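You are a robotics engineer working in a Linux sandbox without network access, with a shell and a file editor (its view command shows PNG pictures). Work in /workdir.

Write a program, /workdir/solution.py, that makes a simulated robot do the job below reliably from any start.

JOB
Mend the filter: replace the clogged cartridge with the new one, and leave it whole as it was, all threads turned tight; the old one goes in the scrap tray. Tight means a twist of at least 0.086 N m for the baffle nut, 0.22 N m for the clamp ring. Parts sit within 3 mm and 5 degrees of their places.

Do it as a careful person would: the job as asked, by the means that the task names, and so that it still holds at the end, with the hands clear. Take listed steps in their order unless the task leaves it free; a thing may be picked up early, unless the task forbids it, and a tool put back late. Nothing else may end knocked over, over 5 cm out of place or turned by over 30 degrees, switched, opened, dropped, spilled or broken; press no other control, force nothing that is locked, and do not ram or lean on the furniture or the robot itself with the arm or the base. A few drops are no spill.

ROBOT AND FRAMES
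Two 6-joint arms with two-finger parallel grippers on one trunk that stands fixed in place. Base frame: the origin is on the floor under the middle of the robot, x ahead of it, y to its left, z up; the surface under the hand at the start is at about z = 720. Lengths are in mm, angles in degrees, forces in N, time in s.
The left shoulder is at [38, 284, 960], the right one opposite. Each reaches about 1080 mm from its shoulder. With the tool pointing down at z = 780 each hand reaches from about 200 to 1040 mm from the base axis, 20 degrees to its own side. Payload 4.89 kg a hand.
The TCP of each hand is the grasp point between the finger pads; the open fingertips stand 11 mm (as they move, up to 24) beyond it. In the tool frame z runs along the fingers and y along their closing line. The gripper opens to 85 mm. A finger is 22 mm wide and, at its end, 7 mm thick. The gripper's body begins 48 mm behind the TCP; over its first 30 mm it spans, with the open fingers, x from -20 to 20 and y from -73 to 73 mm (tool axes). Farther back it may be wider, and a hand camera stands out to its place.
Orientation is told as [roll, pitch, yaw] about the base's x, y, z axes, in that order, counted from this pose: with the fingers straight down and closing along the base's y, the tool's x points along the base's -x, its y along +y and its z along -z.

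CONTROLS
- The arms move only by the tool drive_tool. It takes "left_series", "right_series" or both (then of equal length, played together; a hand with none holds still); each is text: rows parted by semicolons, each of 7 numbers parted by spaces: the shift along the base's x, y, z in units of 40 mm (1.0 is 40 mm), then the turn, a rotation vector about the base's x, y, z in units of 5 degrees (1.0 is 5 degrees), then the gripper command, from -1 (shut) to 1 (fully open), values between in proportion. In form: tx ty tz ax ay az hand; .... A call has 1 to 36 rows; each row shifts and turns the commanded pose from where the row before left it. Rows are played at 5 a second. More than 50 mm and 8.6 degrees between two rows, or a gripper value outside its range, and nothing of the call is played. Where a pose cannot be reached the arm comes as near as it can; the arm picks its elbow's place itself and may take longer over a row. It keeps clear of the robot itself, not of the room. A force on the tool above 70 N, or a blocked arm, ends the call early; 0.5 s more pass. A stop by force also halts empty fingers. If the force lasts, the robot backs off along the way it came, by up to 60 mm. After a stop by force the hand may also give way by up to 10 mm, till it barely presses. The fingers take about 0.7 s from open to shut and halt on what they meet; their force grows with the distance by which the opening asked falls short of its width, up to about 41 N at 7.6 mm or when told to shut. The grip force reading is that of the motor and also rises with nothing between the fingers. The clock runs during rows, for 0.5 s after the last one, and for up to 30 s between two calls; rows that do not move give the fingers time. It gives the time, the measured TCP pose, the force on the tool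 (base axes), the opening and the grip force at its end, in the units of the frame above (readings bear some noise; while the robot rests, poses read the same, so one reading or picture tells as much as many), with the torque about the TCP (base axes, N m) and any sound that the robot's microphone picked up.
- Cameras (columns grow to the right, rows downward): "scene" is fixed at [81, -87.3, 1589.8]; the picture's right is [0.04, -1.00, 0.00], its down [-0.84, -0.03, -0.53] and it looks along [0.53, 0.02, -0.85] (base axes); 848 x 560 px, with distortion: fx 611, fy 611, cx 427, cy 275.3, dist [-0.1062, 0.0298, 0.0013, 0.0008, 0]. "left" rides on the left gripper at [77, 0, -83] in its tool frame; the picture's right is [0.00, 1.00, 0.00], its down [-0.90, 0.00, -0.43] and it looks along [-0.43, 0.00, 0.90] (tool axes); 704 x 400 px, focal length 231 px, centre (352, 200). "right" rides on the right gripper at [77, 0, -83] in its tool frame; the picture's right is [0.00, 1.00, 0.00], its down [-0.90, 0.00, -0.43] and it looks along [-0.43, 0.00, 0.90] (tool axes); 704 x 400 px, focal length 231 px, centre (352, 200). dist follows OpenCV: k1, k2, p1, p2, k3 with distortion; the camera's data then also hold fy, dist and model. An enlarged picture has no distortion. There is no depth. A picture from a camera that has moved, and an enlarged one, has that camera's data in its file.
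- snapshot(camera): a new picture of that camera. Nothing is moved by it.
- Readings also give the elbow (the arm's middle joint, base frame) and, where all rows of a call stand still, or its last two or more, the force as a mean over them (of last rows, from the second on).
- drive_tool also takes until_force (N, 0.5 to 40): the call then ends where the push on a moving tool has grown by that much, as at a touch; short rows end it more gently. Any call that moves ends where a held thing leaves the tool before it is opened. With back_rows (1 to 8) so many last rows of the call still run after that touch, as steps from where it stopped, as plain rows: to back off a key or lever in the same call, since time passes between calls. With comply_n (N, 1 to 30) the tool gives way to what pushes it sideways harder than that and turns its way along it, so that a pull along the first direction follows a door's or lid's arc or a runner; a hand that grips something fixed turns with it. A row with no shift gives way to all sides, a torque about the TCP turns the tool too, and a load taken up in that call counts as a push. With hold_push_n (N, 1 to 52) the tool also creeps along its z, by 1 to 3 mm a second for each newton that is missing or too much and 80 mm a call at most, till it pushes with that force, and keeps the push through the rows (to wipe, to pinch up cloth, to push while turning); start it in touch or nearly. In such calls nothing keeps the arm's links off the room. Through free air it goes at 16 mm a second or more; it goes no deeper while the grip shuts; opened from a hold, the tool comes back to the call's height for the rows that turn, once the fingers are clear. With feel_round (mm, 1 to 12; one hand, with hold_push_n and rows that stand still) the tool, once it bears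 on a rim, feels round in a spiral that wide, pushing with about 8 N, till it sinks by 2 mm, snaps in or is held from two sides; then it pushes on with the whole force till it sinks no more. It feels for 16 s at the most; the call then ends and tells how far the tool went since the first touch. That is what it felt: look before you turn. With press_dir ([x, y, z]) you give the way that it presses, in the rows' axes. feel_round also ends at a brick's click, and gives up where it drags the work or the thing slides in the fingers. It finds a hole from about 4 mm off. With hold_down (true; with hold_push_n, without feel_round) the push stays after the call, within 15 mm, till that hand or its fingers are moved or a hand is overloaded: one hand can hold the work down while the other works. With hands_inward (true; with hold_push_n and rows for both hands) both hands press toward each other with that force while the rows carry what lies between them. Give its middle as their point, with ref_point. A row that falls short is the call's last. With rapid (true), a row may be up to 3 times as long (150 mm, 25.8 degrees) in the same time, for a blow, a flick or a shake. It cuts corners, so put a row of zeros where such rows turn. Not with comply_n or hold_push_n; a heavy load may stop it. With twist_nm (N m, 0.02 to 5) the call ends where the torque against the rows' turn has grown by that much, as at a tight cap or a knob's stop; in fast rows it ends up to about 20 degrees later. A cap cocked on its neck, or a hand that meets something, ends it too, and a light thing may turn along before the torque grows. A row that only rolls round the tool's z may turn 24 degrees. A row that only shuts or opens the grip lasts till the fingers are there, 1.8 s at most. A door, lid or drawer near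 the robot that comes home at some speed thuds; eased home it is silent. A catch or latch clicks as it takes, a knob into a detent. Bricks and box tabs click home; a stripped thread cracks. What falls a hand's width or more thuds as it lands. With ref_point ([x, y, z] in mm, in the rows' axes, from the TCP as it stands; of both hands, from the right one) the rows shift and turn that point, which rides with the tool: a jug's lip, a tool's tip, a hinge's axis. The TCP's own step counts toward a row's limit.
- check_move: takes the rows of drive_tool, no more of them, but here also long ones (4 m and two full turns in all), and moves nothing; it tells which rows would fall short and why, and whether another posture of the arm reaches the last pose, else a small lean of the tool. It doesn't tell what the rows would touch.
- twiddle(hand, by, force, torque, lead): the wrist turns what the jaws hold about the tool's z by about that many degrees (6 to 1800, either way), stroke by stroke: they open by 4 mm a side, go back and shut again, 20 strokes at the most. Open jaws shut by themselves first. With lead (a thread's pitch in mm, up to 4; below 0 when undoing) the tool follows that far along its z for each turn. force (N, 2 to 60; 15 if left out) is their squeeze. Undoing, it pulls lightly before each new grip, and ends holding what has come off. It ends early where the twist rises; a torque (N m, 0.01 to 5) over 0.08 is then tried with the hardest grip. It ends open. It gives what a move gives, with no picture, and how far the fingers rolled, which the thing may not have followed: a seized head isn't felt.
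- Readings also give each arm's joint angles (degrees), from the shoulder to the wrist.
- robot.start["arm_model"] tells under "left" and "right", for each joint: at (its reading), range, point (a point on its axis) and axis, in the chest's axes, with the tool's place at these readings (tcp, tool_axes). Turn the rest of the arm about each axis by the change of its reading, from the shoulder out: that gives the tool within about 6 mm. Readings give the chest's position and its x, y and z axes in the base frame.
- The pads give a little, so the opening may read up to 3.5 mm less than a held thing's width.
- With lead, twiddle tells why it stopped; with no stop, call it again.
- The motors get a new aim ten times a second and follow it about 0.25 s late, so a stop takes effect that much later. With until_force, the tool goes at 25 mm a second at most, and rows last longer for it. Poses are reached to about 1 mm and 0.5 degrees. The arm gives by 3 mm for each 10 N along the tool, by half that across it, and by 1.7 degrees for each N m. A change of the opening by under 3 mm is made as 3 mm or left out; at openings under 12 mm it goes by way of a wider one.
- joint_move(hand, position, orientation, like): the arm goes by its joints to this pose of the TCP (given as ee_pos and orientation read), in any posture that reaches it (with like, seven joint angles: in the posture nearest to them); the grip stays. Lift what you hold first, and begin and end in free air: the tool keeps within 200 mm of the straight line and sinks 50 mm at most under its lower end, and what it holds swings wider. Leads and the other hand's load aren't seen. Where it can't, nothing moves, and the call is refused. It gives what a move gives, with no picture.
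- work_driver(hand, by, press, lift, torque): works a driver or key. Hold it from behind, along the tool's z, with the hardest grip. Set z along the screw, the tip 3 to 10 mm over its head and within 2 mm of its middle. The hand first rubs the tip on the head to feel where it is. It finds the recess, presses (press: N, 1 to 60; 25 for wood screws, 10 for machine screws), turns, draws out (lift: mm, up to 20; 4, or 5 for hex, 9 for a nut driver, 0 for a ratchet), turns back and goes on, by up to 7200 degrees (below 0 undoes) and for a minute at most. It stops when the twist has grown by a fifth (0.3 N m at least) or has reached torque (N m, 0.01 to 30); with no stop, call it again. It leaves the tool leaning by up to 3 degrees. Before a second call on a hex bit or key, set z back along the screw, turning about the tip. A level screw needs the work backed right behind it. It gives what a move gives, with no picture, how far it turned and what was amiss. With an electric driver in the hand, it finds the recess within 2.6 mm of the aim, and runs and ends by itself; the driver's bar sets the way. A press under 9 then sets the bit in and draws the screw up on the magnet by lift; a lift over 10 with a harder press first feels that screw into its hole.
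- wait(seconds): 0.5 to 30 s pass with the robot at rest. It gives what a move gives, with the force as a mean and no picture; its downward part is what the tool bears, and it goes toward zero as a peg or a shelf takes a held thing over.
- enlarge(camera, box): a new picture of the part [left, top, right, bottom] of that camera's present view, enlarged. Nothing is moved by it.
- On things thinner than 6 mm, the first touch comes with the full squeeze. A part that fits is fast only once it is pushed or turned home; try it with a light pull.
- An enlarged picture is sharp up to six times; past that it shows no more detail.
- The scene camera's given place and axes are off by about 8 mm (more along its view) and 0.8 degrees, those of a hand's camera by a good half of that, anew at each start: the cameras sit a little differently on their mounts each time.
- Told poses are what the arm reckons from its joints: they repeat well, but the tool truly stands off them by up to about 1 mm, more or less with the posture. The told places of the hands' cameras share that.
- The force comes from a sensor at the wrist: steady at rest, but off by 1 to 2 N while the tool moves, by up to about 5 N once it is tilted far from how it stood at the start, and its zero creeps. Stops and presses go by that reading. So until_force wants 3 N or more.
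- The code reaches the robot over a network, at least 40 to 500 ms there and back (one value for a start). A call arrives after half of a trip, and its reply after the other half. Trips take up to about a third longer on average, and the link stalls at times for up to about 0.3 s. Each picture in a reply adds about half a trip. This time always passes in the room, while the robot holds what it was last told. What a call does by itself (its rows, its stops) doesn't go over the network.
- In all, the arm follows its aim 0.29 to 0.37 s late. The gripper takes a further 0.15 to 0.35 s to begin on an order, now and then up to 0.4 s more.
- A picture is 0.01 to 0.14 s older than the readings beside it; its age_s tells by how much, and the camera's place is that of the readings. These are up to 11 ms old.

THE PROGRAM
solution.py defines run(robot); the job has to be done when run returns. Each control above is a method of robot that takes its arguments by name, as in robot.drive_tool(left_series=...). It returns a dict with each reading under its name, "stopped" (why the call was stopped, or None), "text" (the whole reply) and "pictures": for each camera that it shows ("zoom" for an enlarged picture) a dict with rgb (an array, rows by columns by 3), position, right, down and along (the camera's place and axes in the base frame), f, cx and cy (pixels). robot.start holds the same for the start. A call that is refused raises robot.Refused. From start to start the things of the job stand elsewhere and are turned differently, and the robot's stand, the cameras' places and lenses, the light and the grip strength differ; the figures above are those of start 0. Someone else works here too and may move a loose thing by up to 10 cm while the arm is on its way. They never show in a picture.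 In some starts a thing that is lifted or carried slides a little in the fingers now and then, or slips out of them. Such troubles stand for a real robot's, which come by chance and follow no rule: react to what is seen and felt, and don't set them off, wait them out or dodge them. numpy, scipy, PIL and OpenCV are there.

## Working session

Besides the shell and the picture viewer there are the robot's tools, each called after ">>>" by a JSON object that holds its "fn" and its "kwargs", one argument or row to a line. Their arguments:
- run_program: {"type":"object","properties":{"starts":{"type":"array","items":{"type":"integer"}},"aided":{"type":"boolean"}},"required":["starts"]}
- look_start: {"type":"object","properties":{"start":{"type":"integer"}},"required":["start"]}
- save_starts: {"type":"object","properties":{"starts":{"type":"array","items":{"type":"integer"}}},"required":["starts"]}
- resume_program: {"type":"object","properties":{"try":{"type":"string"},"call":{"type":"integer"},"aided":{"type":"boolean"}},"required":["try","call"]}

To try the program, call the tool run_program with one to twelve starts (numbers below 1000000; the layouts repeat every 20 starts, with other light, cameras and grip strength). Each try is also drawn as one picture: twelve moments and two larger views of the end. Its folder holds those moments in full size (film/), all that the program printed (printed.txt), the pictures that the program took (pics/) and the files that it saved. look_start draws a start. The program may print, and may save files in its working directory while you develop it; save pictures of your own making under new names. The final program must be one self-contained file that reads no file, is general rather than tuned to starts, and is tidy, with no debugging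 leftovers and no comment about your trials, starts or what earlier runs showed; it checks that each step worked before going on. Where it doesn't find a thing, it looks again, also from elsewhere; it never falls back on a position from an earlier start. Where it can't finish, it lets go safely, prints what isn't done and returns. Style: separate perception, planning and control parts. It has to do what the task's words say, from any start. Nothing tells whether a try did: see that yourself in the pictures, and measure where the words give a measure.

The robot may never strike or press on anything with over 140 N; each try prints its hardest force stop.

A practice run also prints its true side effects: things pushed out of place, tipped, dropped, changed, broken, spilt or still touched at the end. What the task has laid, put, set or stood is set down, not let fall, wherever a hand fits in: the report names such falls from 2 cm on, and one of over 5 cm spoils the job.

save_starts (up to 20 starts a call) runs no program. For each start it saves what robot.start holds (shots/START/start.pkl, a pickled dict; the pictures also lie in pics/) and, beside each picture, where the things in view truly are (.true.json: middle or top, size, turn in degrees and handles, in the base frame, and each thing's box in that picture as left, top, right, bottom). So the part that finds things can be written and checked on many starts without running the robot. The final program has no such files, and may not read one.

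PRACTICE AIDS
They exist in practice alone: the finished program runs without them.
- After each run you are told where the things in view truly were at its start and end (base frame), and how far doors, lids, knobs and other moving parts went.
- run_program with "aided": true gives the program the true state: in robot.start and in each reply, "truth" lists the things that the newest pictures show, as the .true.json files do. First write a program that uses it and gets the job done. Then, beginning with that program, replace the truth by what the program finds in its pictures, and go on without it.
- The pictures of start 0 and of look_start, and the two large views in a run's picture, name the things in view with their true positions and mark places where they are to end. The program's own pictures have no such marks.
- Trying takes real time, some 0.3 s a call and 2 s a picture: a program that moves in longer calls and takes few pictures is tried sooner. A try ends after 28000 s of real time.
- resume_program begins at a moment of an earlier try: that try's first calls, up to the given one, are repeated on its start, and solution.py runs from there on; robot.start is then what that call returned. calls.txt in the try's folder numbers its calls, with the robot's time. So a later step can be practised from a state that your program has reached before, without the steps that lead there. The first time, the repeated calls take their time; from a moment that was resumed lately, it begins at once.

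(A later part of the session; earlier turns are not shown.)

```bash
cd /workdir && cat src/a_head.py src/b_parts.py src/c_see.py
```

```text
"""Replace the clogged cartridge of an air filter.

The filter is a stack on one upright axis: cartridge, baffle nut, bowl, guard and
clamp ring. One arm takes it apart, swaps the cartridge and builds it up again.

Lengths are in mm and angles in degrees. A tool pose is (x, y, z, roll, pitch, yaw).
"""

from contextlib import suppress
from dataclasses import dataclass, replace
from enum import Enum
from functools import cache, cached_property
from itertools import chain, product

import cv2
import numpy as np
from scipy import ndimage
from scipy.optimize import least_squares
from scipy.spatial.transform import Rotation

UP = np.array([0.0, 0.0, 1.0])


class Failure(Exception):
    """A step of the job cannot be completed."""


class Mishap(Failure):
    """A step went wrong in a way that another attempt may mend."""


# =============================================================================
# Geometry
# =============================================================================

def unit(vector):
    return vector / (np.linalg.norm(vector, axis=-1, keepdims=True) + 1e-12)


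def heading(yaw):
    return np.array([np.cos(np.radians(yaw)), np.sin(np.radians(yaw)), 0.0])


def azimuth(vector):
    return np.degrees(np.arctan2(vector[1], vector[0]))


def wrapped(angle):
    return (angle + 180.0) % 360.0 - 180.0


def level_distance(a, b):
    return np.linalg.norm(np.asarray(a)[..., :2] - np.asarray(b)[..., :2], axis=-1)


def square_grid(centre, radius, step):
    ticks = step * np.arange(-(radius // step), radius // step + 1)
    x, y = np.meshgrid(ticks, ticks)
    return centre + np.dstack([x, y, np.zeros_like(x)])


def disc_points(centre, radius, step):
    grid = square_grid(centre, radius, step)
    return grid[level_distance(grid, centre) <= radius]


def tool_pose(point, yaw=0.0, pitch=0.0, roll=0.0):
    return np.array([*point, roll, pitch, yaw], float)


def tool_axes(pose):
    """The tool's x, y and z as columns, in the base frame."""
    return Rotation.from_euler("xyz", pose[3:], degrees=True).as_matrix() * [-1, 1, -1]


def shifted(pose, shift):
    return np.concatenate([pose[:3] + shift, pose[3:]])


def at_height(pose, z):
    return shifted(pose, UP * (z - pose[2]))


def backed_off(pose, distance):
    return shifted(pose, -distance * tool_axes(pose)[:, 2])


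# =============================================================================
# The parts
# =============================================================================

@dataclass(frozen=True, eq=False)
class Part:
    """A turned part, with heights counted from its foot."""

    name: str
    profile: tuple          # (radius, height) of each rim, from the foot up
    colours: dict           # for each colour, (radius, height) of spots that show it
    seat: float             # its foot above the table in the whole filter
    width: float = 0.0      # what the fingers close on
    hold: float = 0.0       # the TCP above its foot when it is gripped standing
    waist: float = 0.0      # the height at which it is gripped when it has fallen over
    shown: tuple = (0, 99)  # the heights between which its outline can be relied on
    reversible: bool = False

    @property
    def height(self):
        return self.profile[-1][1]

    @property
    def radius(self):
        return max(self.profile)[0]

    @property
    def drums(self):
        """(radius, bottom, top) of the cylinders that fill the profile."""
        return [(min(r0, r1), z0, z1)
                for (r0, z0), (r1, z1) in zip(self.profile, self.profile[1:]) if z1 > z0]


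NIPPLE = Part("drain nipple", ((4.5, 69), (4.5, 74), (3, 74), (3, 80), (2, 81)), {}, seat=44)
BOWL = Part("bowl", ((24.5, 0), (24.5, 3), (19.5, 3), (19.5, 66), *NIPPLE.profile),
            {"pale": ((22, 0), (24.5, 1.5), (22, 3)), "brass": ((4.5, 72), (3, 76), (1, 81))},
            seat=44, width=38.4, hold=55, waist=42)
GUARD = Part("bowl guard", ((24.5, 0), (24.5, 3), (22, 3), (22, 68), (20.3, 71), (8, 71)),
             {"red": ((22, 52), (22, 63), (14, 71))},
             seat=47, width=44, hold=55, waist=57, shown=(17, 71))
RING = Part("clamp ring", ((29.2, 0), (29, 15), (22, 16), (22, 60)),
            {"dark": ((29.2, 7), (25, 16))}, seat=38, width=58, hold=23, shown=(0, 30))
NUT = Part("baffle nut", ((3.4, 0), (14.5, 0), (14.5, 3), (11, 6), (11, 17), (3.4, 17)),
           {"pale": ((9, 0), (11, 11), (7, 17))}, seat=83, width=21.6, hold=29.5, waist=2)
NEW = Part("new cartridge", ((7.5, 0), (12, 0), (12, 32), (7.5, 32)),
           {"bronze": ((10, 0), (12, 9), (12, 23), (10, 32))},
           seat=51, width=24, hold=31, waist=16, reversible=True)
OLD = replace(NEW, name="clogged cartridge", colours={"dark": NEW.colours["bronze"]})
STEM = Part("stem", ((5.8, 0), (5.8, 30), (3, 32), (3, 39)), {}, seat=51)


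@dataclass(frozen=True)
class Thread:
    """A threaded part and the way that a hand turns it."""

    part: Part
    lead: float             # mm for each turn
    travel: float           # mm from tight to free
    tight: float            # the least twist that the job asks for, N m
    wanted: float           # the twist aimed at, N m
    felt: float             # the rise in twist that tells that it is down, N m
    pitch: float            # the tool's slant
    standoff: float         # how far back along the tool the fingers are clear of it
    sweep: float            # degrees for each stroke
    speed: float            # degrees a second


RING_THREAD = Thread(RING, lead=1.5, travel=4.5, tight=0.22, wanted=0.48, felt=0.3,
                     pitch=-45, standoff=60, sweep=120, speed=30)
NUT_THREAD = Thread(NUT, lead=1.0, travel=6.0, tight=0.086, wanted=0.16, felt=0.085,
                    pitch=0, standoff=30, sweep=300, speed=42)


@dataclass
class Place:
    """Where a part is: the middle of its foot and the way its axis points."""

    foot: np.ndarray
    axis: np.ndarray
    score: float = 0.0

    def at(self, height):
        return self.foot + height * self.axis

    @property
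    def tilt(self):
        return np.degrees(np.arccos(np.clip(self.axis[2], -1, 1)))


@dataclass
class Tray:
    """The scrap tray: its middle on the table and the heading of its long side."""

    middle: np.ndarray
    yaw: float

    LENGTH, WIDTH, RIM, FLOOR = 120.0, 80.0, 25.0, 4.0

    def inside(self, points):
        """How far the points lie within the tray's outer edge, seen from above."""
        offsets = points - self.middle
        return np.minimum(self.LENGTH / 2 - np.abs(offsets @ heading(self.yaw)),
                          self.WIDTH / 2 - np.abs(offsets @ heading(self.yaw + 90)))


# =============================================================================
# Perception: cameras and pictures
# =============================================================================

@dataclass
class Camera:
    """A pinhole camera; the rows of `axes` are its right, down and along."""

    eye: np.ndarray
    axes: np.ndarray
    focal: np.ndarray
    centre: np.ndarray

    @classmethod
    def told(cls, picture):
        return cls(np.array(picture["position"], float),
                   np.array([picture["right"], picture["down"], picture["along"]], float),
                   np.array([picture["f"], picture.get("fy", picture["f"])], float),
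                   np.array([picture["cx"], picture["cy"]], float))

    def corrected(self, error):
        """`error` holds a shift in the base frame, then a shift and a turn in its own axes."""
        turn = Rotation.from_rotvec(error[6:], degrees=True).as_matrix()
        return replace(self, eye=self.eye + error[:3] + error[3:6] @ self.axes,
                       axes=turn @ self.axes)

    def local(self, points):
        return (points - self.eye) @ self.axes.T

    def project(self, points):
        local = self.local(points)
        return self.centre + self.focal * local[..., :2] / np.maximum(local[..., 2:], 1.0)

    def pixels_per_mm(self, point):
        return self.focal[0] / max(self.local(point)[2], 30.0)


class View:
    """One picture with its camera, free of distortion and colour cast."""

    def __init__(self, picture, camera, white):
        self.camera = camera
        self.rgb = (np.asarray(picture["rgb"]) / white).astype(np.float32)
        if np.any(picture.get("dist", 0)):
            matrix = np.vstack([np.column_stack([np.diag(camera.focal), camera.centre]), UP])
            self.rgb = cv2.undistort(self.rgb, matrix, np.array(picture["dist"], float))

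    def shows(self, pixels):
        return np.all((pixels > 1) & (pixels < np.array(self.rgb.shape[1::-1]) - 2), axis=-1)

    def lookup(self, image, pixels):
        """The image's values at the pixels; zero outside the picture."""
        shown = self.shows(pixels)
        index = np.rint(pixels * shown[..., None]).astype(int)
        return image[index[..., 1], index[..., 0]] * shown

    @cached_property
    def colours(self):
        hsv = cv2.cvtColor(cv2.GaussianBlur(self.rgb, (0, 0), 1.0), cv2.COLOR_RGB2HSV)
        hue, saturation, value = cv2.split(hsv)
        value /= np.percentile(value, 65) + 1
        golden = (hue > 29) & (hue < 64) & (saturation > 0.33)
        return {"red": ((hue < 16) | (hue > 335)) & (saturation > 0.25),
                "brass": ndimage.binary_dilation(golden),
                "bronze": ndimage.binary_dilation(golden & (value > 0.34)),
                "yellow": (hue > 37) & (hue < 68) & (saturation > 0.25),
                "pale": (saturation < 0.3) & (value > 0.3),
                "grey": (saturation < 0.22) & (value > 0.3),
                "dark": value < np.where(golden, 0.42, 0.65)}

    @cached_property
    def gradients(self):
        """Slopes of the logarithm of each colour, so that shade does not weaken an edge."""
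        image = cv2.GaussianBlur(np.log(self.rgb + 20), (0, 0), 1.0)
        return [cv2.Sobel(image, -1, *order, scale=0.125) for order in ((1, 0), (0, 1))]

    def grain(self, blur):
        """The direction of the edge near each pixel as a doubled angle; zero without one."""
        gx, gy = self.gradients
        products = np.dstack([(a * b).sum(axis=2) for a, b in ((gx, gx), (gy, gy), (gx, gy))])
        xx, yy, xy = cv2.split(cv2.GaussianBlur(products, (0, 0), blur))
        return (xx - yy + 2j * xy) / (xx + yy + 4e-4 / blur)


def white_of(picture):
    """The camera's colour cast, from the bright and nearly grey pixels of a wide picture."""
    pixels = np.asarray(picture["rgb"], float).reshape(-1, 3) + 1
    low, high = pixels.min(axis=1), pixels.max(axis=1)
    greys = pixels[(low > 0.65 * high) & (high > np.percentile(high, 40)) & (high < 245)]
    return np.median(greys / greys.mean(axis=1, keepdims=True), axis=0) if len(greys) else 1.0


def solve_mount(cameras, poses, points):
    """Work out how a hand's camera truly sits, from one fixed point as it appears from
    several poses of the tool. Return the camera's error, the point and the misfit in mm."""
    rows = np.vstack([np.hstack([tool_axes(pose), np.eye(3)]) for pose in poses])
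    levers = np.concatenate([pose[:3] - camera.eye for camera, pose in zip(cameras, poses)])
    base_shift = np.linalg.lstsq(rows, levers, rcond=None)[0][3:]
    sights = np.array([camera.local(point) for camera, point in zip(cameras, points)])
    rays = unit(sights)

    def gaps(values):
        error = np.append(base_shift, values[3:])
        gap = np.array([camera.corrected(error).local(values[:3]) for camera in cameras]) - sights
        return gap - 0.9 * rays * np.sum(gap * rays, axis=1, keepdims=True)

    def misfit(values):
        return np.concatenate([gaps(values).ravel() / 0.2, values[3:6] / 5, values[6:] / 0.5])

    values = least_squares(misfit, np.append(np.mean(points, axis=0), np.zeros(6)), loss="soft_l1").x
    return (np.append(base_shift, values[3:]), values[:3],
            np.median(np.linalg.norm(gaps(values), axis=1)))


# =============================================================================
# Perception: finding a part by its outline
# =============================================================================

# How far a part may be shifted along and turned about three axes from where it is guessed.
STANDING = np.array([3, 3, 0.05, 0.1, 0.1, 0.1])
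UPRIGHT = np.array([5, 5, 5, 0.3, 0.3, 0.3])
ON_AXIS = np.array([0.2, 0.2, 3, 0.5, 0.5, 0.5])
IN_FINGERS = np.array([3, 0.3, 3, 0.3, 4, 0.3])
FREE = np.array([4, 4, 3, 8, 8, 8])


@cache
def outline_samples(part, spacing):
    """Rows of (radius, height, angle, side): rims with side 0, flanks with side 1 or -1."""
    rims = [(r, z, angle, 0) for r, z in part.profile
            for angle in np.linspace(0, 2 * np.pi, int(2 * np.pi * r / spacing) + 7)[1:]]
    flanks = [(r, z, 0, side) for r, bottom, top in part.drums for side in (-1, 1)
              for z in np.arange(bottom + 2, top - 1.5, spacing)]
    return np.array([row for row in rims + flanks if part.shown[0] <= row[1] <= part.shown[1]])


def lay_out(part, samples, place, eye):
    """The samples' points and tangents as seen from the eye, for one place or many,
    and whether the part's own body leaves them in sight."""
    radius, z, angle, side = samples.T
    foot, axis = np.broadcast_arrays(place.foot, place.axis)
    eye_z = np.sum((eye - foot) * axis, axis=-1, keepdims=True)
    across = eye - foot - eye_z * axis
    eye_x = np.linalg.norm(across, axis=-1, keepdims=True) + 1e-9
    frame = np.stack([across / eye_x, np.cross(axis, across / eye_x), axis], axis=-2)
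    angle = angle + side * np.arccos(np.minimum(radius / eye_x, 1))
    x, y, z = np.broadcast_arrays(radius * np.cos(angle), radius * np.sin(angle), z)
    tangents = np.where(side[:, None], UP, np.stack([-y, x, 0 * x], axis=-1) / radius[:, None])

    in_sight = (side == 0) | (eye_x > radius)
    nearest = (y * y - x * (eye_x - x)) / ((eye_x - x) ** 2 + y * y + 1e-9)
    for drum_radius, bottom, top in part.drums:
        ends = [(level - z) / (eye_z - z + 1e-9) for level in (bottom + 0.05, top - 0.05)]
        enter, leave = np.maximum(np.minimum(*ends), 0), np.maximum(*ends)
        t = np.clip(nearest, enter, leave)
        passes = np.hypot(x + t * (eye_x - x), y - t * y) > drum_radius - 0.05
        in_sight &= passes | (leave < enter)
    return foot[..., None, :] + np.stack([x, y, z], axis=-1) @ frame, tangents @ frame, in_sight


def outline(camera, part, place, spacing=2.0):
    """The outline's pixels, their normals, and which of them are in sight."""
    points, tangents, in_sight = lay_out(part, outline_samples(part, spacing), place, camera.eye)
    pixels = camera.project(points)
    normals = unit(camera.project(points + 0.1 * tangents) - pixels)[..., ::-1] * [1, -1]
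    return pixels, normals, in_sight


def edge_score(view, grain, part, place, spacing=2.0):
    """How well the picture's edges run along the outline: 1 at best, about 0 by chance.
    The outline's prevailing direction is discounted, so that mere stripes score nothing."""
    pixels, normals, in_sight = outline(view.camera, part, place, spacing)
    expected = (normals[..., 0] + 1j * normals[..., 1]) ** 2 * in_sight
    prevailing = expected.sum(axis=-1, keepdims=True) / (in_sight.sum(axis=-1, keepdims=True) + 1)
    weights = np.conj(expected - prevailing) * in_sight
    return (np.sum(view.lookup(grain, pixels) * weights, axis=-1).real
            / (np.sum(expected * weights, axis=-1).real + 1))


def colour_score(view, part, place):
    """The share of the part's surface that shows its colour, for its worst colour."""
    share = np.ones(place.foot.shape[:-1])
    for colour, spots in part.colours.items():
        samples = np.array([(r, z, k * np.pi / 4, 0) for r, z in spots for k in range(8)])
        points, _, in_sight = lay_out(part, samples, place, view.camera.eye)
        match = view.lookup(view.colours[colour], view.camera.project(points)) & in_sight
        share = np.minimum(share, (match.sum(axis=-1) + 0.1) / (in_sight.sum(axis=-1) + 0.2))
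    return share


def nearest_edges(view, pixels, normals, reach):
    """For each pixel the edge along its normal within the reach, and the trust in it."""
    steps = np.linspace(-reach, reach, 41)
    probes = (pixels[:, None] + steps[:, None] * normals[:, None]).astype(np.float32)
    gx, gy = (cv2.remap(image, probes, None, cv2.INTER_CUBIC) for image in view.gradients)
    nx, ny = normals.T[:, :, None, None]
    strength = np.linalg.norm(gx * nx + gy * ny, axis=2) - np.linalg.norm(gx * ny - gy * nx, axis=2)
    crests = strength >= ndimage.maximum_filter1d(strength, 3, mode="constant", cval=np.inf)
    peaks = np.maximum(strength, 0) * crests
    trust = peaks ** 2 / (peaks ** 2 + 0.02 ** 2)
    best = np.argmax(trust * np.exp(-0.7 * (steps / reach) ** 2), axis=1)
    return pixels + steps[best, None] * normals, trust[np.arange(len(best)), best]


def refine(views, part, place, spread, frame):
    """Shift and turn the place, in the frame's axes, till the outline lies on the edges."""
    half = part.height / 2

    def moved(values):
        axis = Rotation.from_rotvec(frame @ values[3:], degrees=True).apply(place.axis)
        return Place(place.at(half) + frame @ values[:3] - half * axis, axis)

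    def match(view, values, reach_mm):
        reach = max(reach_mm * view.camera.pixels_per_mm(place.at(half)), 2.0)
        pixels, normals, in_sight = outline(view.camera, part, moved(values))
        edges, trust = nearest_edges(view, pixels, normals, reach)
        weight = trust * (in_sight & view.shows(pixels)) / (0.3 * reach)
        return view.camera, edges, normals * weight[:, None]

    def misfit(values, matches):
        gaps = np.concatenate([np.sum((outline(camera, part, moved(values))[0] - edges) * pull, axis=1)
                               for camera, edges, pull in matches])
        return np.append(np.sign(gaps) * np.sqrt(np.log1p(gaps ** 2)), values / spread)

    values = np.zeros(6)
    for reach_mm in (3.0, 2.0, 1.2, 0.7, 0.6):
        matches = [match(view, values, reach_mm) for view in views]
        values = least_squares(misfit, values, args=(matches,), x_scale=spread, max_nfev=4).x
    return moved(values)


def find(views, part, guesses, spread, frame=np.eye(3), least=0.5, tries=3):
    """The places near the guesses at which all the views show the part, the best first."""
    feet, axes = (np.reshape(a, (-1, 3)) for a in np.broadcast_arrays(guesses.foot, guesses.axis))
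    middles = feet + axes * part.height / 2
    shown = np.all([view.shows(view.camera.project(middles)) for view in views], axis=0)
    if not shown.any():
        return []
    scales = [view.camera.pixels_per_mm(middles[shown].mean(axis=0)) for view in views]
    coarse = [view.grain(max(0.8 * scale, 1.0)) for view, scale in zip(views, scales)]
    fine = [view.grain(max(0.3 * scale, 0.7)) for view, scale in zip(views, scales)]

    def coloured(place):
        return np.mean([colour_score(view, part, place) for view in views], axis=0)

    def edged(place, grains, spacing):
        return np.mean([edge_score(view, grain, part, place, spacing)
                        for view, grain in zip(views, grains)], axis=0)

    scores = np.zeros(len(feet))
    for some in np.array_split(np.flatnonzero(shown), shown.sum() // 2000 + 1):
        some = some[coloured(Place(feet[some], axes[some])) > 0.3]
        scores[some] = edged(Place(feet[some], axes[some]), coarse, 4.0)

    found = []
    for _ in range(tries):
        best = np.argmax(scores)
        if scores[best] < least / 2:
            break
        place = refine(views, part, Place(feet[best], axes[best].copy()), spread, frame)
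        place.score = edged(place, fine, 2.0)
        if place.score > least and coloured(place) > 0.35:
            found.append(place)
        scores[(np.linalg.norm(middles - middles[best], axis=1) < 5) & (axes @ axes[best] > 0.9)] = 0
    return best_first(found)


def best_first(places):
    return sorted(places, key=lambda place: -place.score)


def lying_guesses(part, spots):
    """The places of a part that lies on its side over any of the spots."""
    yaws = np.arange(0, 180 if part.reversible else 360, 600 / part.height)
    dip = (part.radius - part.width / 2) / (0.8 * part.height)
    axes = unit(np.array([heading(yaw) - dip * UP for yaw in yaws]))
    middles = spots + (part.radius - dip * part.height / 2) * UP
    return Place(middles[:, None] - axes * part.height / 2, axes)


# =============================================================================
# Perception: the table and the tray
# =============================================================================

def bare_table(view, grid):
    """Which points of a level grid the view shows as plain, unbroken table top."""
    slope = np.sqrt(sum((image ** 2).sum(axis=2) for image in view.gradients))
    plain = view.colours["grey"] & ~ndimage.binary_dilation(slope > 0.045)
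    labels, _ = ndimage.label(ndimage.binary_opening(
        view.lookup(plain, view.camera.project(grid)), iterations=2))
    return labels == 1 + np.argmax(np.bincount(labels.ravel(), minlength=2)[1:])


def find_tray(view, centre, radius):
    """The yellow tray within the radius of a point on the table, or None."""
    step = 2.0
    grid = square_grid(centre + Tray.RIM * UP, radius, step)
    yellow = ndimage.binary_fill_holes(view.lookup(view.colours["yellow"], view.camera.project(grid)))
    disc = cv2.getStructuringElement(cv2.MORPH_ELLIPSE, (19, 19))
    broad = cv2.morphologyEx(yellow.astype(np.uint8), cv2.MORPH_OPEN, disc)
    labels, count = ndimage.label(broad)
    for label in range(1, count + 1):
        middle, size, angle = cv2.minAreaRect(grid[labels == label][:, :2].astype(np.float32))
        if abs(max(size) - Tray.LENGTH) < 16 and abs(min(size) - Tray.WIDTH) < 16:
            return Tray(np.array([*middle, centre[2]]), angle + 90 * (size[0] < size[1]))
    return None
```

```bash
cd /workdir && cat src/d_plan.py src/e_arm.py
```

```text
# =============================================================================
# Planning
# =============================================================================

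TABLE_HEIGHT = 720.0
SHOULDERS = {"left": np.array([38.0, 284.0, 960.0]), "right": np.array([38.0, -284.0, 960.0])}
SWIVELS = {"left": np.array([60.0, 420.0, 960.0]), "right": np.array([60.0, -420.0, 960.0])}
FULL_OPENING = 85.0
FINGER_WIDTH = 22.0


class Goal(Enum):
    ASIDE = "standing on the table"
    TRAY = "in the scrap tray"
    SEAT = "in its place in the filter"


def spare_reach(points, side, pointing=-UP):
    """How much farther out the arm could stretch with its tool at the points."""
    links, side_step, wrist_link, hand = 817.0, 134.0, 100.0, 242.0
    wrist = points - hand * pointing - SWIVELS[side]
    stretch = np.sqrt(links ** 2 - wrist[..., 2] ** 2) - wrist_link * pointing[2]
    return np.hypot(stretch, side_step) - np.linalg.norm(wrist[..., :2], axis=-1)


def drawn_in(pose, side, spare=20.0):
    """The pose, shifted toward the arm if it leaves less reach to spare than this."""
    lack = max(spare - spare_reach(pose[:3], side, tool_axes(pose)[:, 2]), 0)
    return shifted(pose, lack * heading(azimuth(SWIVELS[side] - pose[:3])))


def handiest_side(points):
    return max(SWIVELS, key=lambda side: spare_reach(np.array(points), side).min())


def fingertip_reach(opening):
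    return np.interp(opening, [0, 24, 59, 85], [24, 23.3, 19, 11])


def fingertip_drop(opening, pitch):
    """How far the fingers' lowest corner lies under the TCP."""
    angle = np.radians(abs(pitch))
    return fingertip_reach(opening) * np.cos(angle) + FINGER_WIDTH / 2 * np.sin(angle)


def hand_spheres(opening):
    """Rows of (x, y, z, radius) in the tool frame that fill fingers, body and camera."""
    tip, half = fingertip_reach(opening), opening / 2
    fingers = [(x, half + 4, z, 4) for x in (-7, 0, 7) for z in (tip - 4, tip - 14, tip - 26)]
    links = [(0, half + 11, -22, 13), (0, half + 17, -42, 16), (0, 48, -66, 21), (0, 20, -68, 21)]
    camera = [(82, 20, -92, 20), (50, 12, -100, 20), (-43, 12, -95, 20)]
    wrist = [(0, 0, -115, 42), (0, 0, -165, 45), (0, 0, -240, 65)]
    one_side = np.array(fingers + links + camera, float)
    return np.vstack([one_side, one_side * [1, -1, 1, 1], wrist])


@dataclass
class Grasp:
    """A part as it sits in the fingers, in the tool frame."""

    part: Part
    foot: np.ndarray
    axis: np.ndarray

    @classmethod
    def of(cls, part, place, pose):
        axes = tool_axes(pose)
        return cls(part, (place.foot - pose[:3]) @ axes, place.axis @ axes)

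    def place(self, pose):
        axes = tool_axes(pose)
        return Place(pose[:3] + axes @ self.foot, axes @ self.axis)

    @property
    def lean(self):
        """The tool's pitch at which the part is upright."""
        return np.degrees(np.arctan2(self.axis[0], -self.axis[2]))

    @property
    def resting_pitch(self):
        """The tool's pitch that stands the part up or, where none does, lays it level."""
        return self.lean if abs(self.lean) < 62 else self.lean - np.copysign(93, self.lean)

    def spheres(self):
        """Rows like those of the hand; the ring hangs round the guard and below it."""
        radius, low = self.part.radius, 0.0
        if self.part is GUARD:
            radius, low = RING.radius, RING.seat - GUARD.seat
        across = unit(np.cross(self.axis, [0, 1, 0]))
        spokes = [heading(yaw)[0] * across + heading(yaw) * [0, 1, 0] for yaw in range(0, 360, 30)]
        return np.array([[*(self.foot + z * self.axis + r * spoke), 1.0] for spoke in spokes
                         for z in (low, self.part.height) for r in (radius / 3, radius)])

    def pose_on(self, spot, yaw, pitch):
        """The tool's pose that rests the part on the spot."""
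        pose = tool_pose(np.zeros(3), yaw, pitch)
        place = self.place(pose)
        middle = place.at(self.part.height / 2)
        return shifted(pose, spot - [middle[0], middle[1], lowest_point(self.part, place)])


def lowest_point(part, place):
    slope = np.sin(np.radians(place.tilt))
    return min(place.at(z)[2] - radius * slope for radius, z in part.profile)


class Bench:
    """What is known of the table: the filter's axis, bare ground, tray and parts."""

    RADIUS, STEP = 340.0, 2.5

    def __init__(self, axis):
        self.axis = axis
        self.grid = square_grid(axis, self.RADIUS, self.STEP)
        self.bare = level_distance(self.grid, axis) > 60
        self.tray = None
        self.places = {part: self.seat(part) for part in (OLD, NUT, BOWL, GUARD)}

    def seat(self, part):
        return Place(self.axis + part.seat * UP, UP)

    def on_filter(self, place):
        return level_distance(place.foot, self.axis) < 15

    def set_ground(self, bare):
        """Take the bare table as seen, and count in what the loose things stand on."""
        under_cartridge = level_distance(self.grid, self.places[NEW].foot) < 28
        self.bare = ~ndimage.binary_opening(
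            ~(bare | under_cartridge | (self.tray.inside(self.grid) > -14)), iterations=2)

    def fulfils(self, part, goal):
        place = self.places[part]
        middle = place.at(part.height / 2)
        if goal is Goal.TRAY:
            depth = lowest_point(part, place) - self.axis[2]
            return self.tray.inside(middle) > 12 and depth < Tray.FLOOR + 6
        if goal is Goal.SEAT:
            return np.linalg.norm(place.foot - self.seat(part).foot) < 2.8 and place.tilt < 4
        return level_distance(middle, self.axis) > 70 and place.tilt < 15

    # ---- obstacles ----

    def obstacles(self, without=None):
        """The tops of upright columns that stand for all that the hand should not meet.
        Things that are not known are taken to be the taller the wider they are."""
        from_axis = level_distance(self.grid, self.axis)
        unknown = 30 + 1.5 * self.STEP * ndimage.distance_transform_edt(~self.bare)
        heights = np.select([from_axis < 8, from_axis < 38, from_axis < 58, from_axis < 82],
                            [STEM.seat + STEM.height, BOWL.seat, 26, 8], np.minimum(unknown, 270))
        columns = [(self.grid + heights[..., None] * UP)[::2, ::2][~self.bare[::2, ::2]]]
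        if self.tray:
            columns.append(self.grid[np.abs(self.tray.inside(self.grid) - 2) < 2] + Tray.RIM * UP)
        for part, place in self.places.items():
            if part is not without:
                drums = part.drums + ([(RING.radius, 0, 16)] if part is GUARD else [])
                slope = np.sin(np.radians(place.tilt))
                columns += [disc_points(place.at(z) + radius * slope * UP, radius + 1, 3.0)
                            for radius, bottom, top in drums for z in (bottom, (bottom + top) / 2, top)]
        return np.vstack(columns)

    def _gaps(self, pose, spheres, columns):
        """Level distances from the spheres to the columns near them, and heights over them."""
        centres = pose[:3] + spheres[:, :3] @ tool_axes(pose).T
        near = columns[level_distance(columns, centres.mean(axis=0)) < 240]
        return level_distance(centres, near[:, None]), centres[:, 2] - near[:, None, 2]

    def _crowding(self, poses, spheres, columns):
        """A cost that grows as the hand comes within 8 mm of something at the poses."""
        clearance = 8.0
        for pose in poses:
            level, over = self._gaps(pose, spheres, columns)
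            clearance = np.min(np.hypot(level, np.maximum(over, 0)) - spheres[:, 3], initial=clearance)
        return 2 * (8 - clearance) + 20 * max(1.5 - clearance, 0)

    def route(self, start, end, spheres, carried=None):
        """The poses over start and end between which the hand clears everything."""
        columns, margin = self.obstacles(without=carried), 16.0
        height = min(max(start[2], end[2]), self.axis[2] + 200)
        count = int(level_distance(start, end) / 12 + np.abs(end - start)[3:].max() / 8)
        for pose in np.linspace(start, end, count + 2)[1:-1]:
            level, over = self._gaps(pose, spheres, columns)
            short = (spheres[:, 3] + margin - over)[level < spheres[:, 3] + margin]
            height = np.max(pose[2] + short, initial=height)
        return [at_height(pose, max(pose[2], height)) for pose in (start, end)]

    # ---- where parts may be, and where they may go ----

    def ground_under(self, points):
        """The points set down on the table or on the tray's floor."""
        floor = Tray.FLOOR * (self.tray.inside(points) > 0) if self.tray else 0.0
        return points + (self.axis[2] + floor - points[..., 2])[..., None] * UP

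    def _vacant(self, points, part):
        """Whether the filter's head and the other parts leave room for the part there."""
        vacant = level_distance(points, self.axis) > 30 + 0.7 * part.radius
        for other, place in self.places.items():
            if other is not part:
                gap = level_distance(points, place.at(other.height / 2))
                vacant &= gap > 0.7 * (part.radius + other.radius)
        return vacant

    def may_rest(self, part, place):
        """Whether the part could be there: on the filter's head, or else on the ground."""
        middle = place.at(part.height / 2)
        height = lowest_point(part, place) - self.ground_under(middle)[2]
        from_axis = level_distance(middle, self.axis)
        if from_axis < 30:
            return height > RING.seat - 12
        return self._vacant(middle, part) and -7 < height < (14 if from_axis < 90 else 7)

    def resting_places(self, part, centre, radius):
        """Sets of guesses at how a loose part may have come to rest near a point."""
        open_ground = ndimage.binary_dilation(self.bare) | (level_distance(self.grid, self.axis) < 82)
        spots = self.grid[open_ground & (level_distance(self.grid, centre) < radius)]
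        spots = self.ground_under(spots[self._vacant(spots, part)])
        guesses = [Place(spots, UP), lying_guesses(part, spots[::2])]
        if part is NUT:
            guesses.append(Place(spots + part.height * UP, -UP))
        if level_distance(centre, self.axis) < radius:
            feet = disc_points(self.seat(part).foot, 7, 2.0)[:, None] + np.arange(-34, 76, 2)[:, None] * UP
            guesses.append(Place(feet[feet[..., 2] > self.axis[2] + RING.seat], UP))
        return guesses

    def parking_spots(self, part, side):
        """Free spots in easy reach and away from edges and other things, the best first."""
        spots = self.grid[::4, ::4].reshape(-1, 3)
        room = self.STEP * ndimage.distance_transform_edt(self.bare)[::4, ::4].ravel()
        room = np.minimum(room, 10 - self.tray.inside(spots))
        apart = np.min([level_distance(spots, place.at(other.height / 2))
                        for other, place in self.places.items() if other is not part], axis=0)
        spare = spare_reach(spots + 200 * UP, side)
        merit = (np.minimum(room, 75) + np.minimum(apart, 105) + 0.4 * np.minimum(spare, 120)
                 - 0.4 * level_distance(spots, self.axis))
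        free = (room > RING.radius + 8) & (apart > 70) & (spare > 30)
        return spots[free][np.argsort(-merit[free])]

    # ---- poses of the hand, each list with the best first ----

    def grasp_poses(self, part, place):
        """Pairs of a pose that grips the part and the opening to come in with."""
        options = []
        if place.tilt < 35:
            opening = max(part.width + 16, 2 * part.radius + 8)
            for yaw, pitch in product(range(-120, 121, 15), (0, -20, -35)):
                pose = backed_off(tool_pose(place.at(part.hold - 12), yaw, pitch), 12)
                options.append((abs(yaw) / 15 + 2 * abs(pitch), pose))
        else:
            opening = 2 * part.radius + 14
            yaws = range(-180, 180, 30) if place.tilt > 145 else azimuth(place.axis) + np.array([0, 180])
            for yaw, pitch in product(yaws, (-45, -35, 0, 35, 45, 52)):
                pose = backed_off(tool_pose(place.at(part.waist), wrapped(yaw), pitch), 12)
                lowest = self.ground_under(pose[:3])[2] + 2 + fingertip_drop(part.width, pitch)
                pose = at_height(pose, max(pose[2], lowest))
                lean = Grasp.of(part, facing_hand(part, place, pose), pose).lean
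                useful = abs(pitch) > 40 if place.tilt > 145 else -51 < lean < 58
                options.append(((abs(pitch + lean) if useful else 400 + 5 * abs(pitch)) / 8, pose))
        spheres, columns = hand_spheres(opening), self.obstacles(without=part)
        options.sort(key=lambda option: option[0] + self._crowding(
            [option[1], backed_off(option[1], 30)], spheres, columns))
        return [(pose, opening) for _, pose in options]

    def release_poses(self, grasp, goal, side, best_yaw=0.0):
        """Poses that bring the held part to its goal."""
        part, slants = grasp.part, [0]
        if goal is Goal.SEAT:
            spots = [self.seat(part).foot]
        elif goal is Goal.TRAY:
            middle, along = self.tray.middle + Tray.FLOOR * UP, heading(self.tray.yaw)
            spots, slants = [middle, middle - 20 * along, middle + 20 * along], [0, -15, -30]
        else:
            spots = self.parking_spots(part, side)[:24:6]
        options = []
        for (rank, spot), slant, turn in product(enumerate(spots), slants, range(-150, 151, 30)):
            pitch = grasp.resting_pitch + slant
            pose = grasp.pose_on(spot, best_yaw + turn, pitch)
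            pose = at_height(pose, max(pose[2], spot[2] + fingertip_drop(part.width, pitch)))
            options.append((3 * rank + 2 * abs(slant) + abs(turn) / 10, pose))
        spheres, columns = hand_spheres(part.width + 16), self.obstacles(without=part)
        if goal is Goal.SEAT:
            columns = columns[level_distance(columns, self.axis) > 35]
        options.sort(key=lambda option: option[0] + self._crowding([option[1]], spheres, columns))
        return [pose for _, pose in options]

    def headroom(self, part, goal):
        """How far over its goal a part has to be held to be clear of what it goes onto."""
        if goal is not Goal.SEAT:
            return Tray.RIM + 14
        below = [STEM] + [other for other in (NUT, BOWL) if other.radius < part.radius]
        top = BOWL.seat + BOWL.height if part is GUARD else max(p.seat + p.height for p in below)
        return top + 16 - (RING if part is GUARD else part).seat

    def thread_pose(self, thread, yaw, rise=0.0):
        """The grasp on a threaded part that stands `rise` over its seat. A slanted hand
        stays a little short of the axis, to keep its palm off the guard."""
        point = self.seat(thread.part).at(thread.part.hold + rise)
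        return tool_pose(point + thread.pitch / 11 * heading(yaw), yaw, thread.pitch)

    def stroke_middles(self, thread, side):
        """Yaws about which the hand can sweep; the wrist's own middle faces from the shoulder."""
        easy = azimuth(self.axis - SHOULDERS[side]) if thread.sweep > 180 else 0.0
        columns = self.obstacles()
        columns = columns[level_distance(columns, self.axis) > 60]
        spheres = hand_spheres(thread.part.width + 14)

        def cost(middle):
            yaws = middle + np.linspace(-0.5, 0.5, 9) * thread.sweep
            poses = [self.thread_pose(thread, yaw) for yaw in yaws]
            return abs(middle - easy) + self._crowding(poses, spheres, columns)

        return sorted(easy + np.arange(-45, 46, 15), key=cost)

    def helix(self, pose, end_yaw, lead):
        """Waypoints that screw the tool about the filter's axis from the pose to a yaw."""
        angle = end_yaw - pose[5]
        return [tool_pose(self.axis + lead * turn / 360 * UP
                          + Rotation.from_euler("z", turn, degrees=True).apply(pose[:3] - self.axis),
                          pose[5] + turn, pose[4], pose[3])
                for turn in np.linspace(0, angle, int(abs(angle) / 24) + 2)[1:]]


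def facing_hand(part, place, pose):
    """The place, told so that the top of a reversible part is its end toward the hand."""
    if part.reversible and place.axis @ tool_axes(pose)[:, 2] > 0:
        return Place(place.at(part.height), -place.axis, place.score)
    return place


def viewpoints(point, height, side, yaw=0.0):
    """Poses that look down at a point: from right over it if the arm reaches, or from near."""
    best = drawn_in(at_height(tool_pose(point, yaw), height), side)
    easy = at_height(tool_pose(SHOULDERS[side] * [1, 0.5, 1] + [500, 0, 0], yaw), height)
    return [best + share * (easy - best) for share in (0, 0.15, 0.3, 0.5)]


# =============================================================================
# Control: one arm and its camera
# =============================================================================

class Arm:
    """Drives one arm to absolute poses and keeps its latest readings."""

    ROWS_PER_SECOND = 5
    ROWS_PER_CALL = 36
    PLAIN_TURN_SPEED = 42.0

    def __init__(self, robot, side):
        self.robot, self.side = robot, side
        self.aim = np.zeros(6)
        self._read(robot.start)
        self.aim = self.pose.copy()
        self.asked_opening = FULL_OPENING
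        self.grasp = None

    def _read(self, reply):
        def reading(name):
            return np.array(reply[f"{self.side}_{name}"], float)

        self.pose = np.concatenate([reading("ee_pos"), reading("orientation")])
        self.pose[5] = self.aim[5] + wrapped(self.pose[5] - self.aim[5])
        self.force, self.torque = reading("force"), reading("wrist_torque")
        self.opening = float(reading("opening"))

    def _series(self, poses):
        hand = np.clip(2 * self.asked_opening / FULL_OPENING - 1, -1, 1)
        rows = []
        for before, after in zip([self.aim, *poses], poses):
            turn = Rotation.from_matrix(tool_axes(after) @ tool_axes(before).T)
            row = [*(after - before)[:3] / 40, *turn.as_rotvec(degrees=True) / 5, hand]
            rows.append(" ".join(f"{value:.5f}" for value in row))
        return {f"{self.side}_series": "; ".join(rows)}

    def _steps(self, targets, speed, turn_speed):
        poses, last = [], self.aim
        for target in targets:
            seconds = max(np.linalg.norm((target - last)[:3]) / speed,
                          np.linalg.norm((target - last)[3:]) / turn_speed)
            count = max(1, int(np.ceil(seconds * self.ROWS_PER_SECOND - 1e-6)))
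            poses.extend(np.linspace(last, target, count + 1)[1:])
            last = target
        return poses

    def _play(self, poses, bound, **stops):
        """Play one row for each pose; return whether a stop that was asked for ended it."""
        try:
            reply = self.robot.drive_tool(**self._series(poses), **stops)
        except self.robot.Refused as refusal:
            raise Mishap(f"a move was refused: {refusal}") from None
        self.aim = (self.aim + poses[-1]) / 2
        self._read(reply)
        if reply["stopped"] or "out of reach" in reply["text"]:
            self.aim = self.pose.copy()
            if not any(words in reply["text"] for words in ("as was asked", "amount asked")):
                raise Mishap(reply["stopped"] or "a pose is out of reach")
            return True
        self.aim = poses[-1].copy()
        if not bound:
            error = self.pose - self.aim
            self.aim += error * (0.5 if np.abs(error).max() < 1.5 else 1.0)
        return False

    def reaches(self, *targets):
        poses = self._steps(targets, speed=2000, turn_speed=250)
        try:
            return "would fall short" not in self.robot.check_move(**self._series(poses))["text"]
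        except self.robot.Refused:
            return False

    def move(self, *targets, speed=180.0, turn_speed=40.0, bound=False, **stops):
        """Go through the targets. Return True if a force or twist that was asked for
        ended the move; any other stop is a Mishap. `bound` tells that the hand bears
        on something, so that its lag behind the aim is no drift to be corrected."""
        poses = self._steps(targets, speed, turn_speed)
        if turn_speed > self.PLAIN_TURN_SPEED:
            stops["rapid"] = True
        return any(self._play(poses[first:first + self.ROWS_PER_CALL], bound, **stops)
                   for first in range(0, len(poses), self.ROWS_PER_CALL))

    def feel(self, target, speed=25.0, force=5.0, bound=False):
        """Go slowly toward the target; return True if the hand met something first."""
        return self.move(target, speed=speed, bound=bound, until_force=force)

    def travel(self, bench, target):
        """Go to the target over everything on the bench."""
        spheres, carried = hand_spheres(max(self.opening, self.asked_opening)), None
        if self.grasp:
            spheres, carried = np.vstack([spheres, self.grasp.spheres()]), self.grasp.part
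        over = [drawn_in(pose, self.side, 5) for pose in bench.route(self.aim, target, spheres, carried)]
        self.move(*over, target, speed=120 if carried else 200)

    def settle(self, target):
        """Take out what error is left from the target, in free air."""
        for _ in range(3):
            if np.abs(self.pose - target).max() > 0.55:
                self.move(target)

    def rest(self, seconds=0.6):
        self._play([self.aim] * int(np.ceil(seconds * self.ROWS_PER_SECOND)), bound=True)

    def set_fingers(self, opening):
        self.asked_opening = min(opening, FULL_OPENING)
        self._play([self.aim], bound=True)

    def first_reachable(self, options, path=lambda pose: [pose]):
        for option in options:
            if self.reaches(*path(option)):
                return option
        raise Mishap(f"the {self.side} arm does not reach there")

    def park(self):
        """Go up and out to its own side, out of the other arm's way."""
        spot = SHOULDERS[self.side] * [1, 2, 1] + [390, 0, 220]
        self.move(at_height(self.aim, max(self.aim[2], TABLE_HEIGHT + 320)), tool_pose(spot))


class Eye:
    """The camera on an arm's hand."""

    def __init__(self, arm):
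        self.arm = arm
        picture = arm.robot.start["pictures"][arm.side]
        camera, axes = Camera.told(picture), tool_axes(arm.pose)
        self.in_tool = replace(camera, eye=(camera.eye - arm.pose[:3]) @ axes, axes=camera.axes @ axes)
        self.size = np.array(np.shape(picture["rgb"])[1::-1])
        self.white = white_of(picture)
        self.error = np.zeros(9)

    def _take(self, middle, zoom):
        half = self.size / 2 / np.clip(zoom, 1.2, 6.0)
        middle = np.clip(middle, half, self.size - half)
        box = [int(round(value)) for value in (*(middle - half), *(middle + half))]
        picture = self.arm.robot.enlarge(camera=self.arm.side, box=box)["pictures"]["zoom"]
        return View(picture, Camera.told(picture).corrected(self.error), self.white)

    def look_round(self):
        """The widest view that the fingers leave free."""
        return self._take(self.size * [0.5, 0.0], 1.6)

    def look_at(self, point, radius):
        """A view that is filled by a ball of the radius about the point."""
        pose, axes = self.arm.pose, tool_axes(self.arm.pose)
        camera = replace(self.in_tool, eye=pose[:3] + axes @ self.in_tool.eye,
                         axes=self.in_tool.axes @ axes.T).corrected(self.error)
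        return self._take(camera.project(point), self.size[1] / (2 * radius * camera.pixels_per_mm(point)))

    def look_at_part(self, part, place, slack=12.0):
        return self.look_at(place.at(0.55 * part.height), np.hypot(part.radius, part.height / 2) + slack)
```

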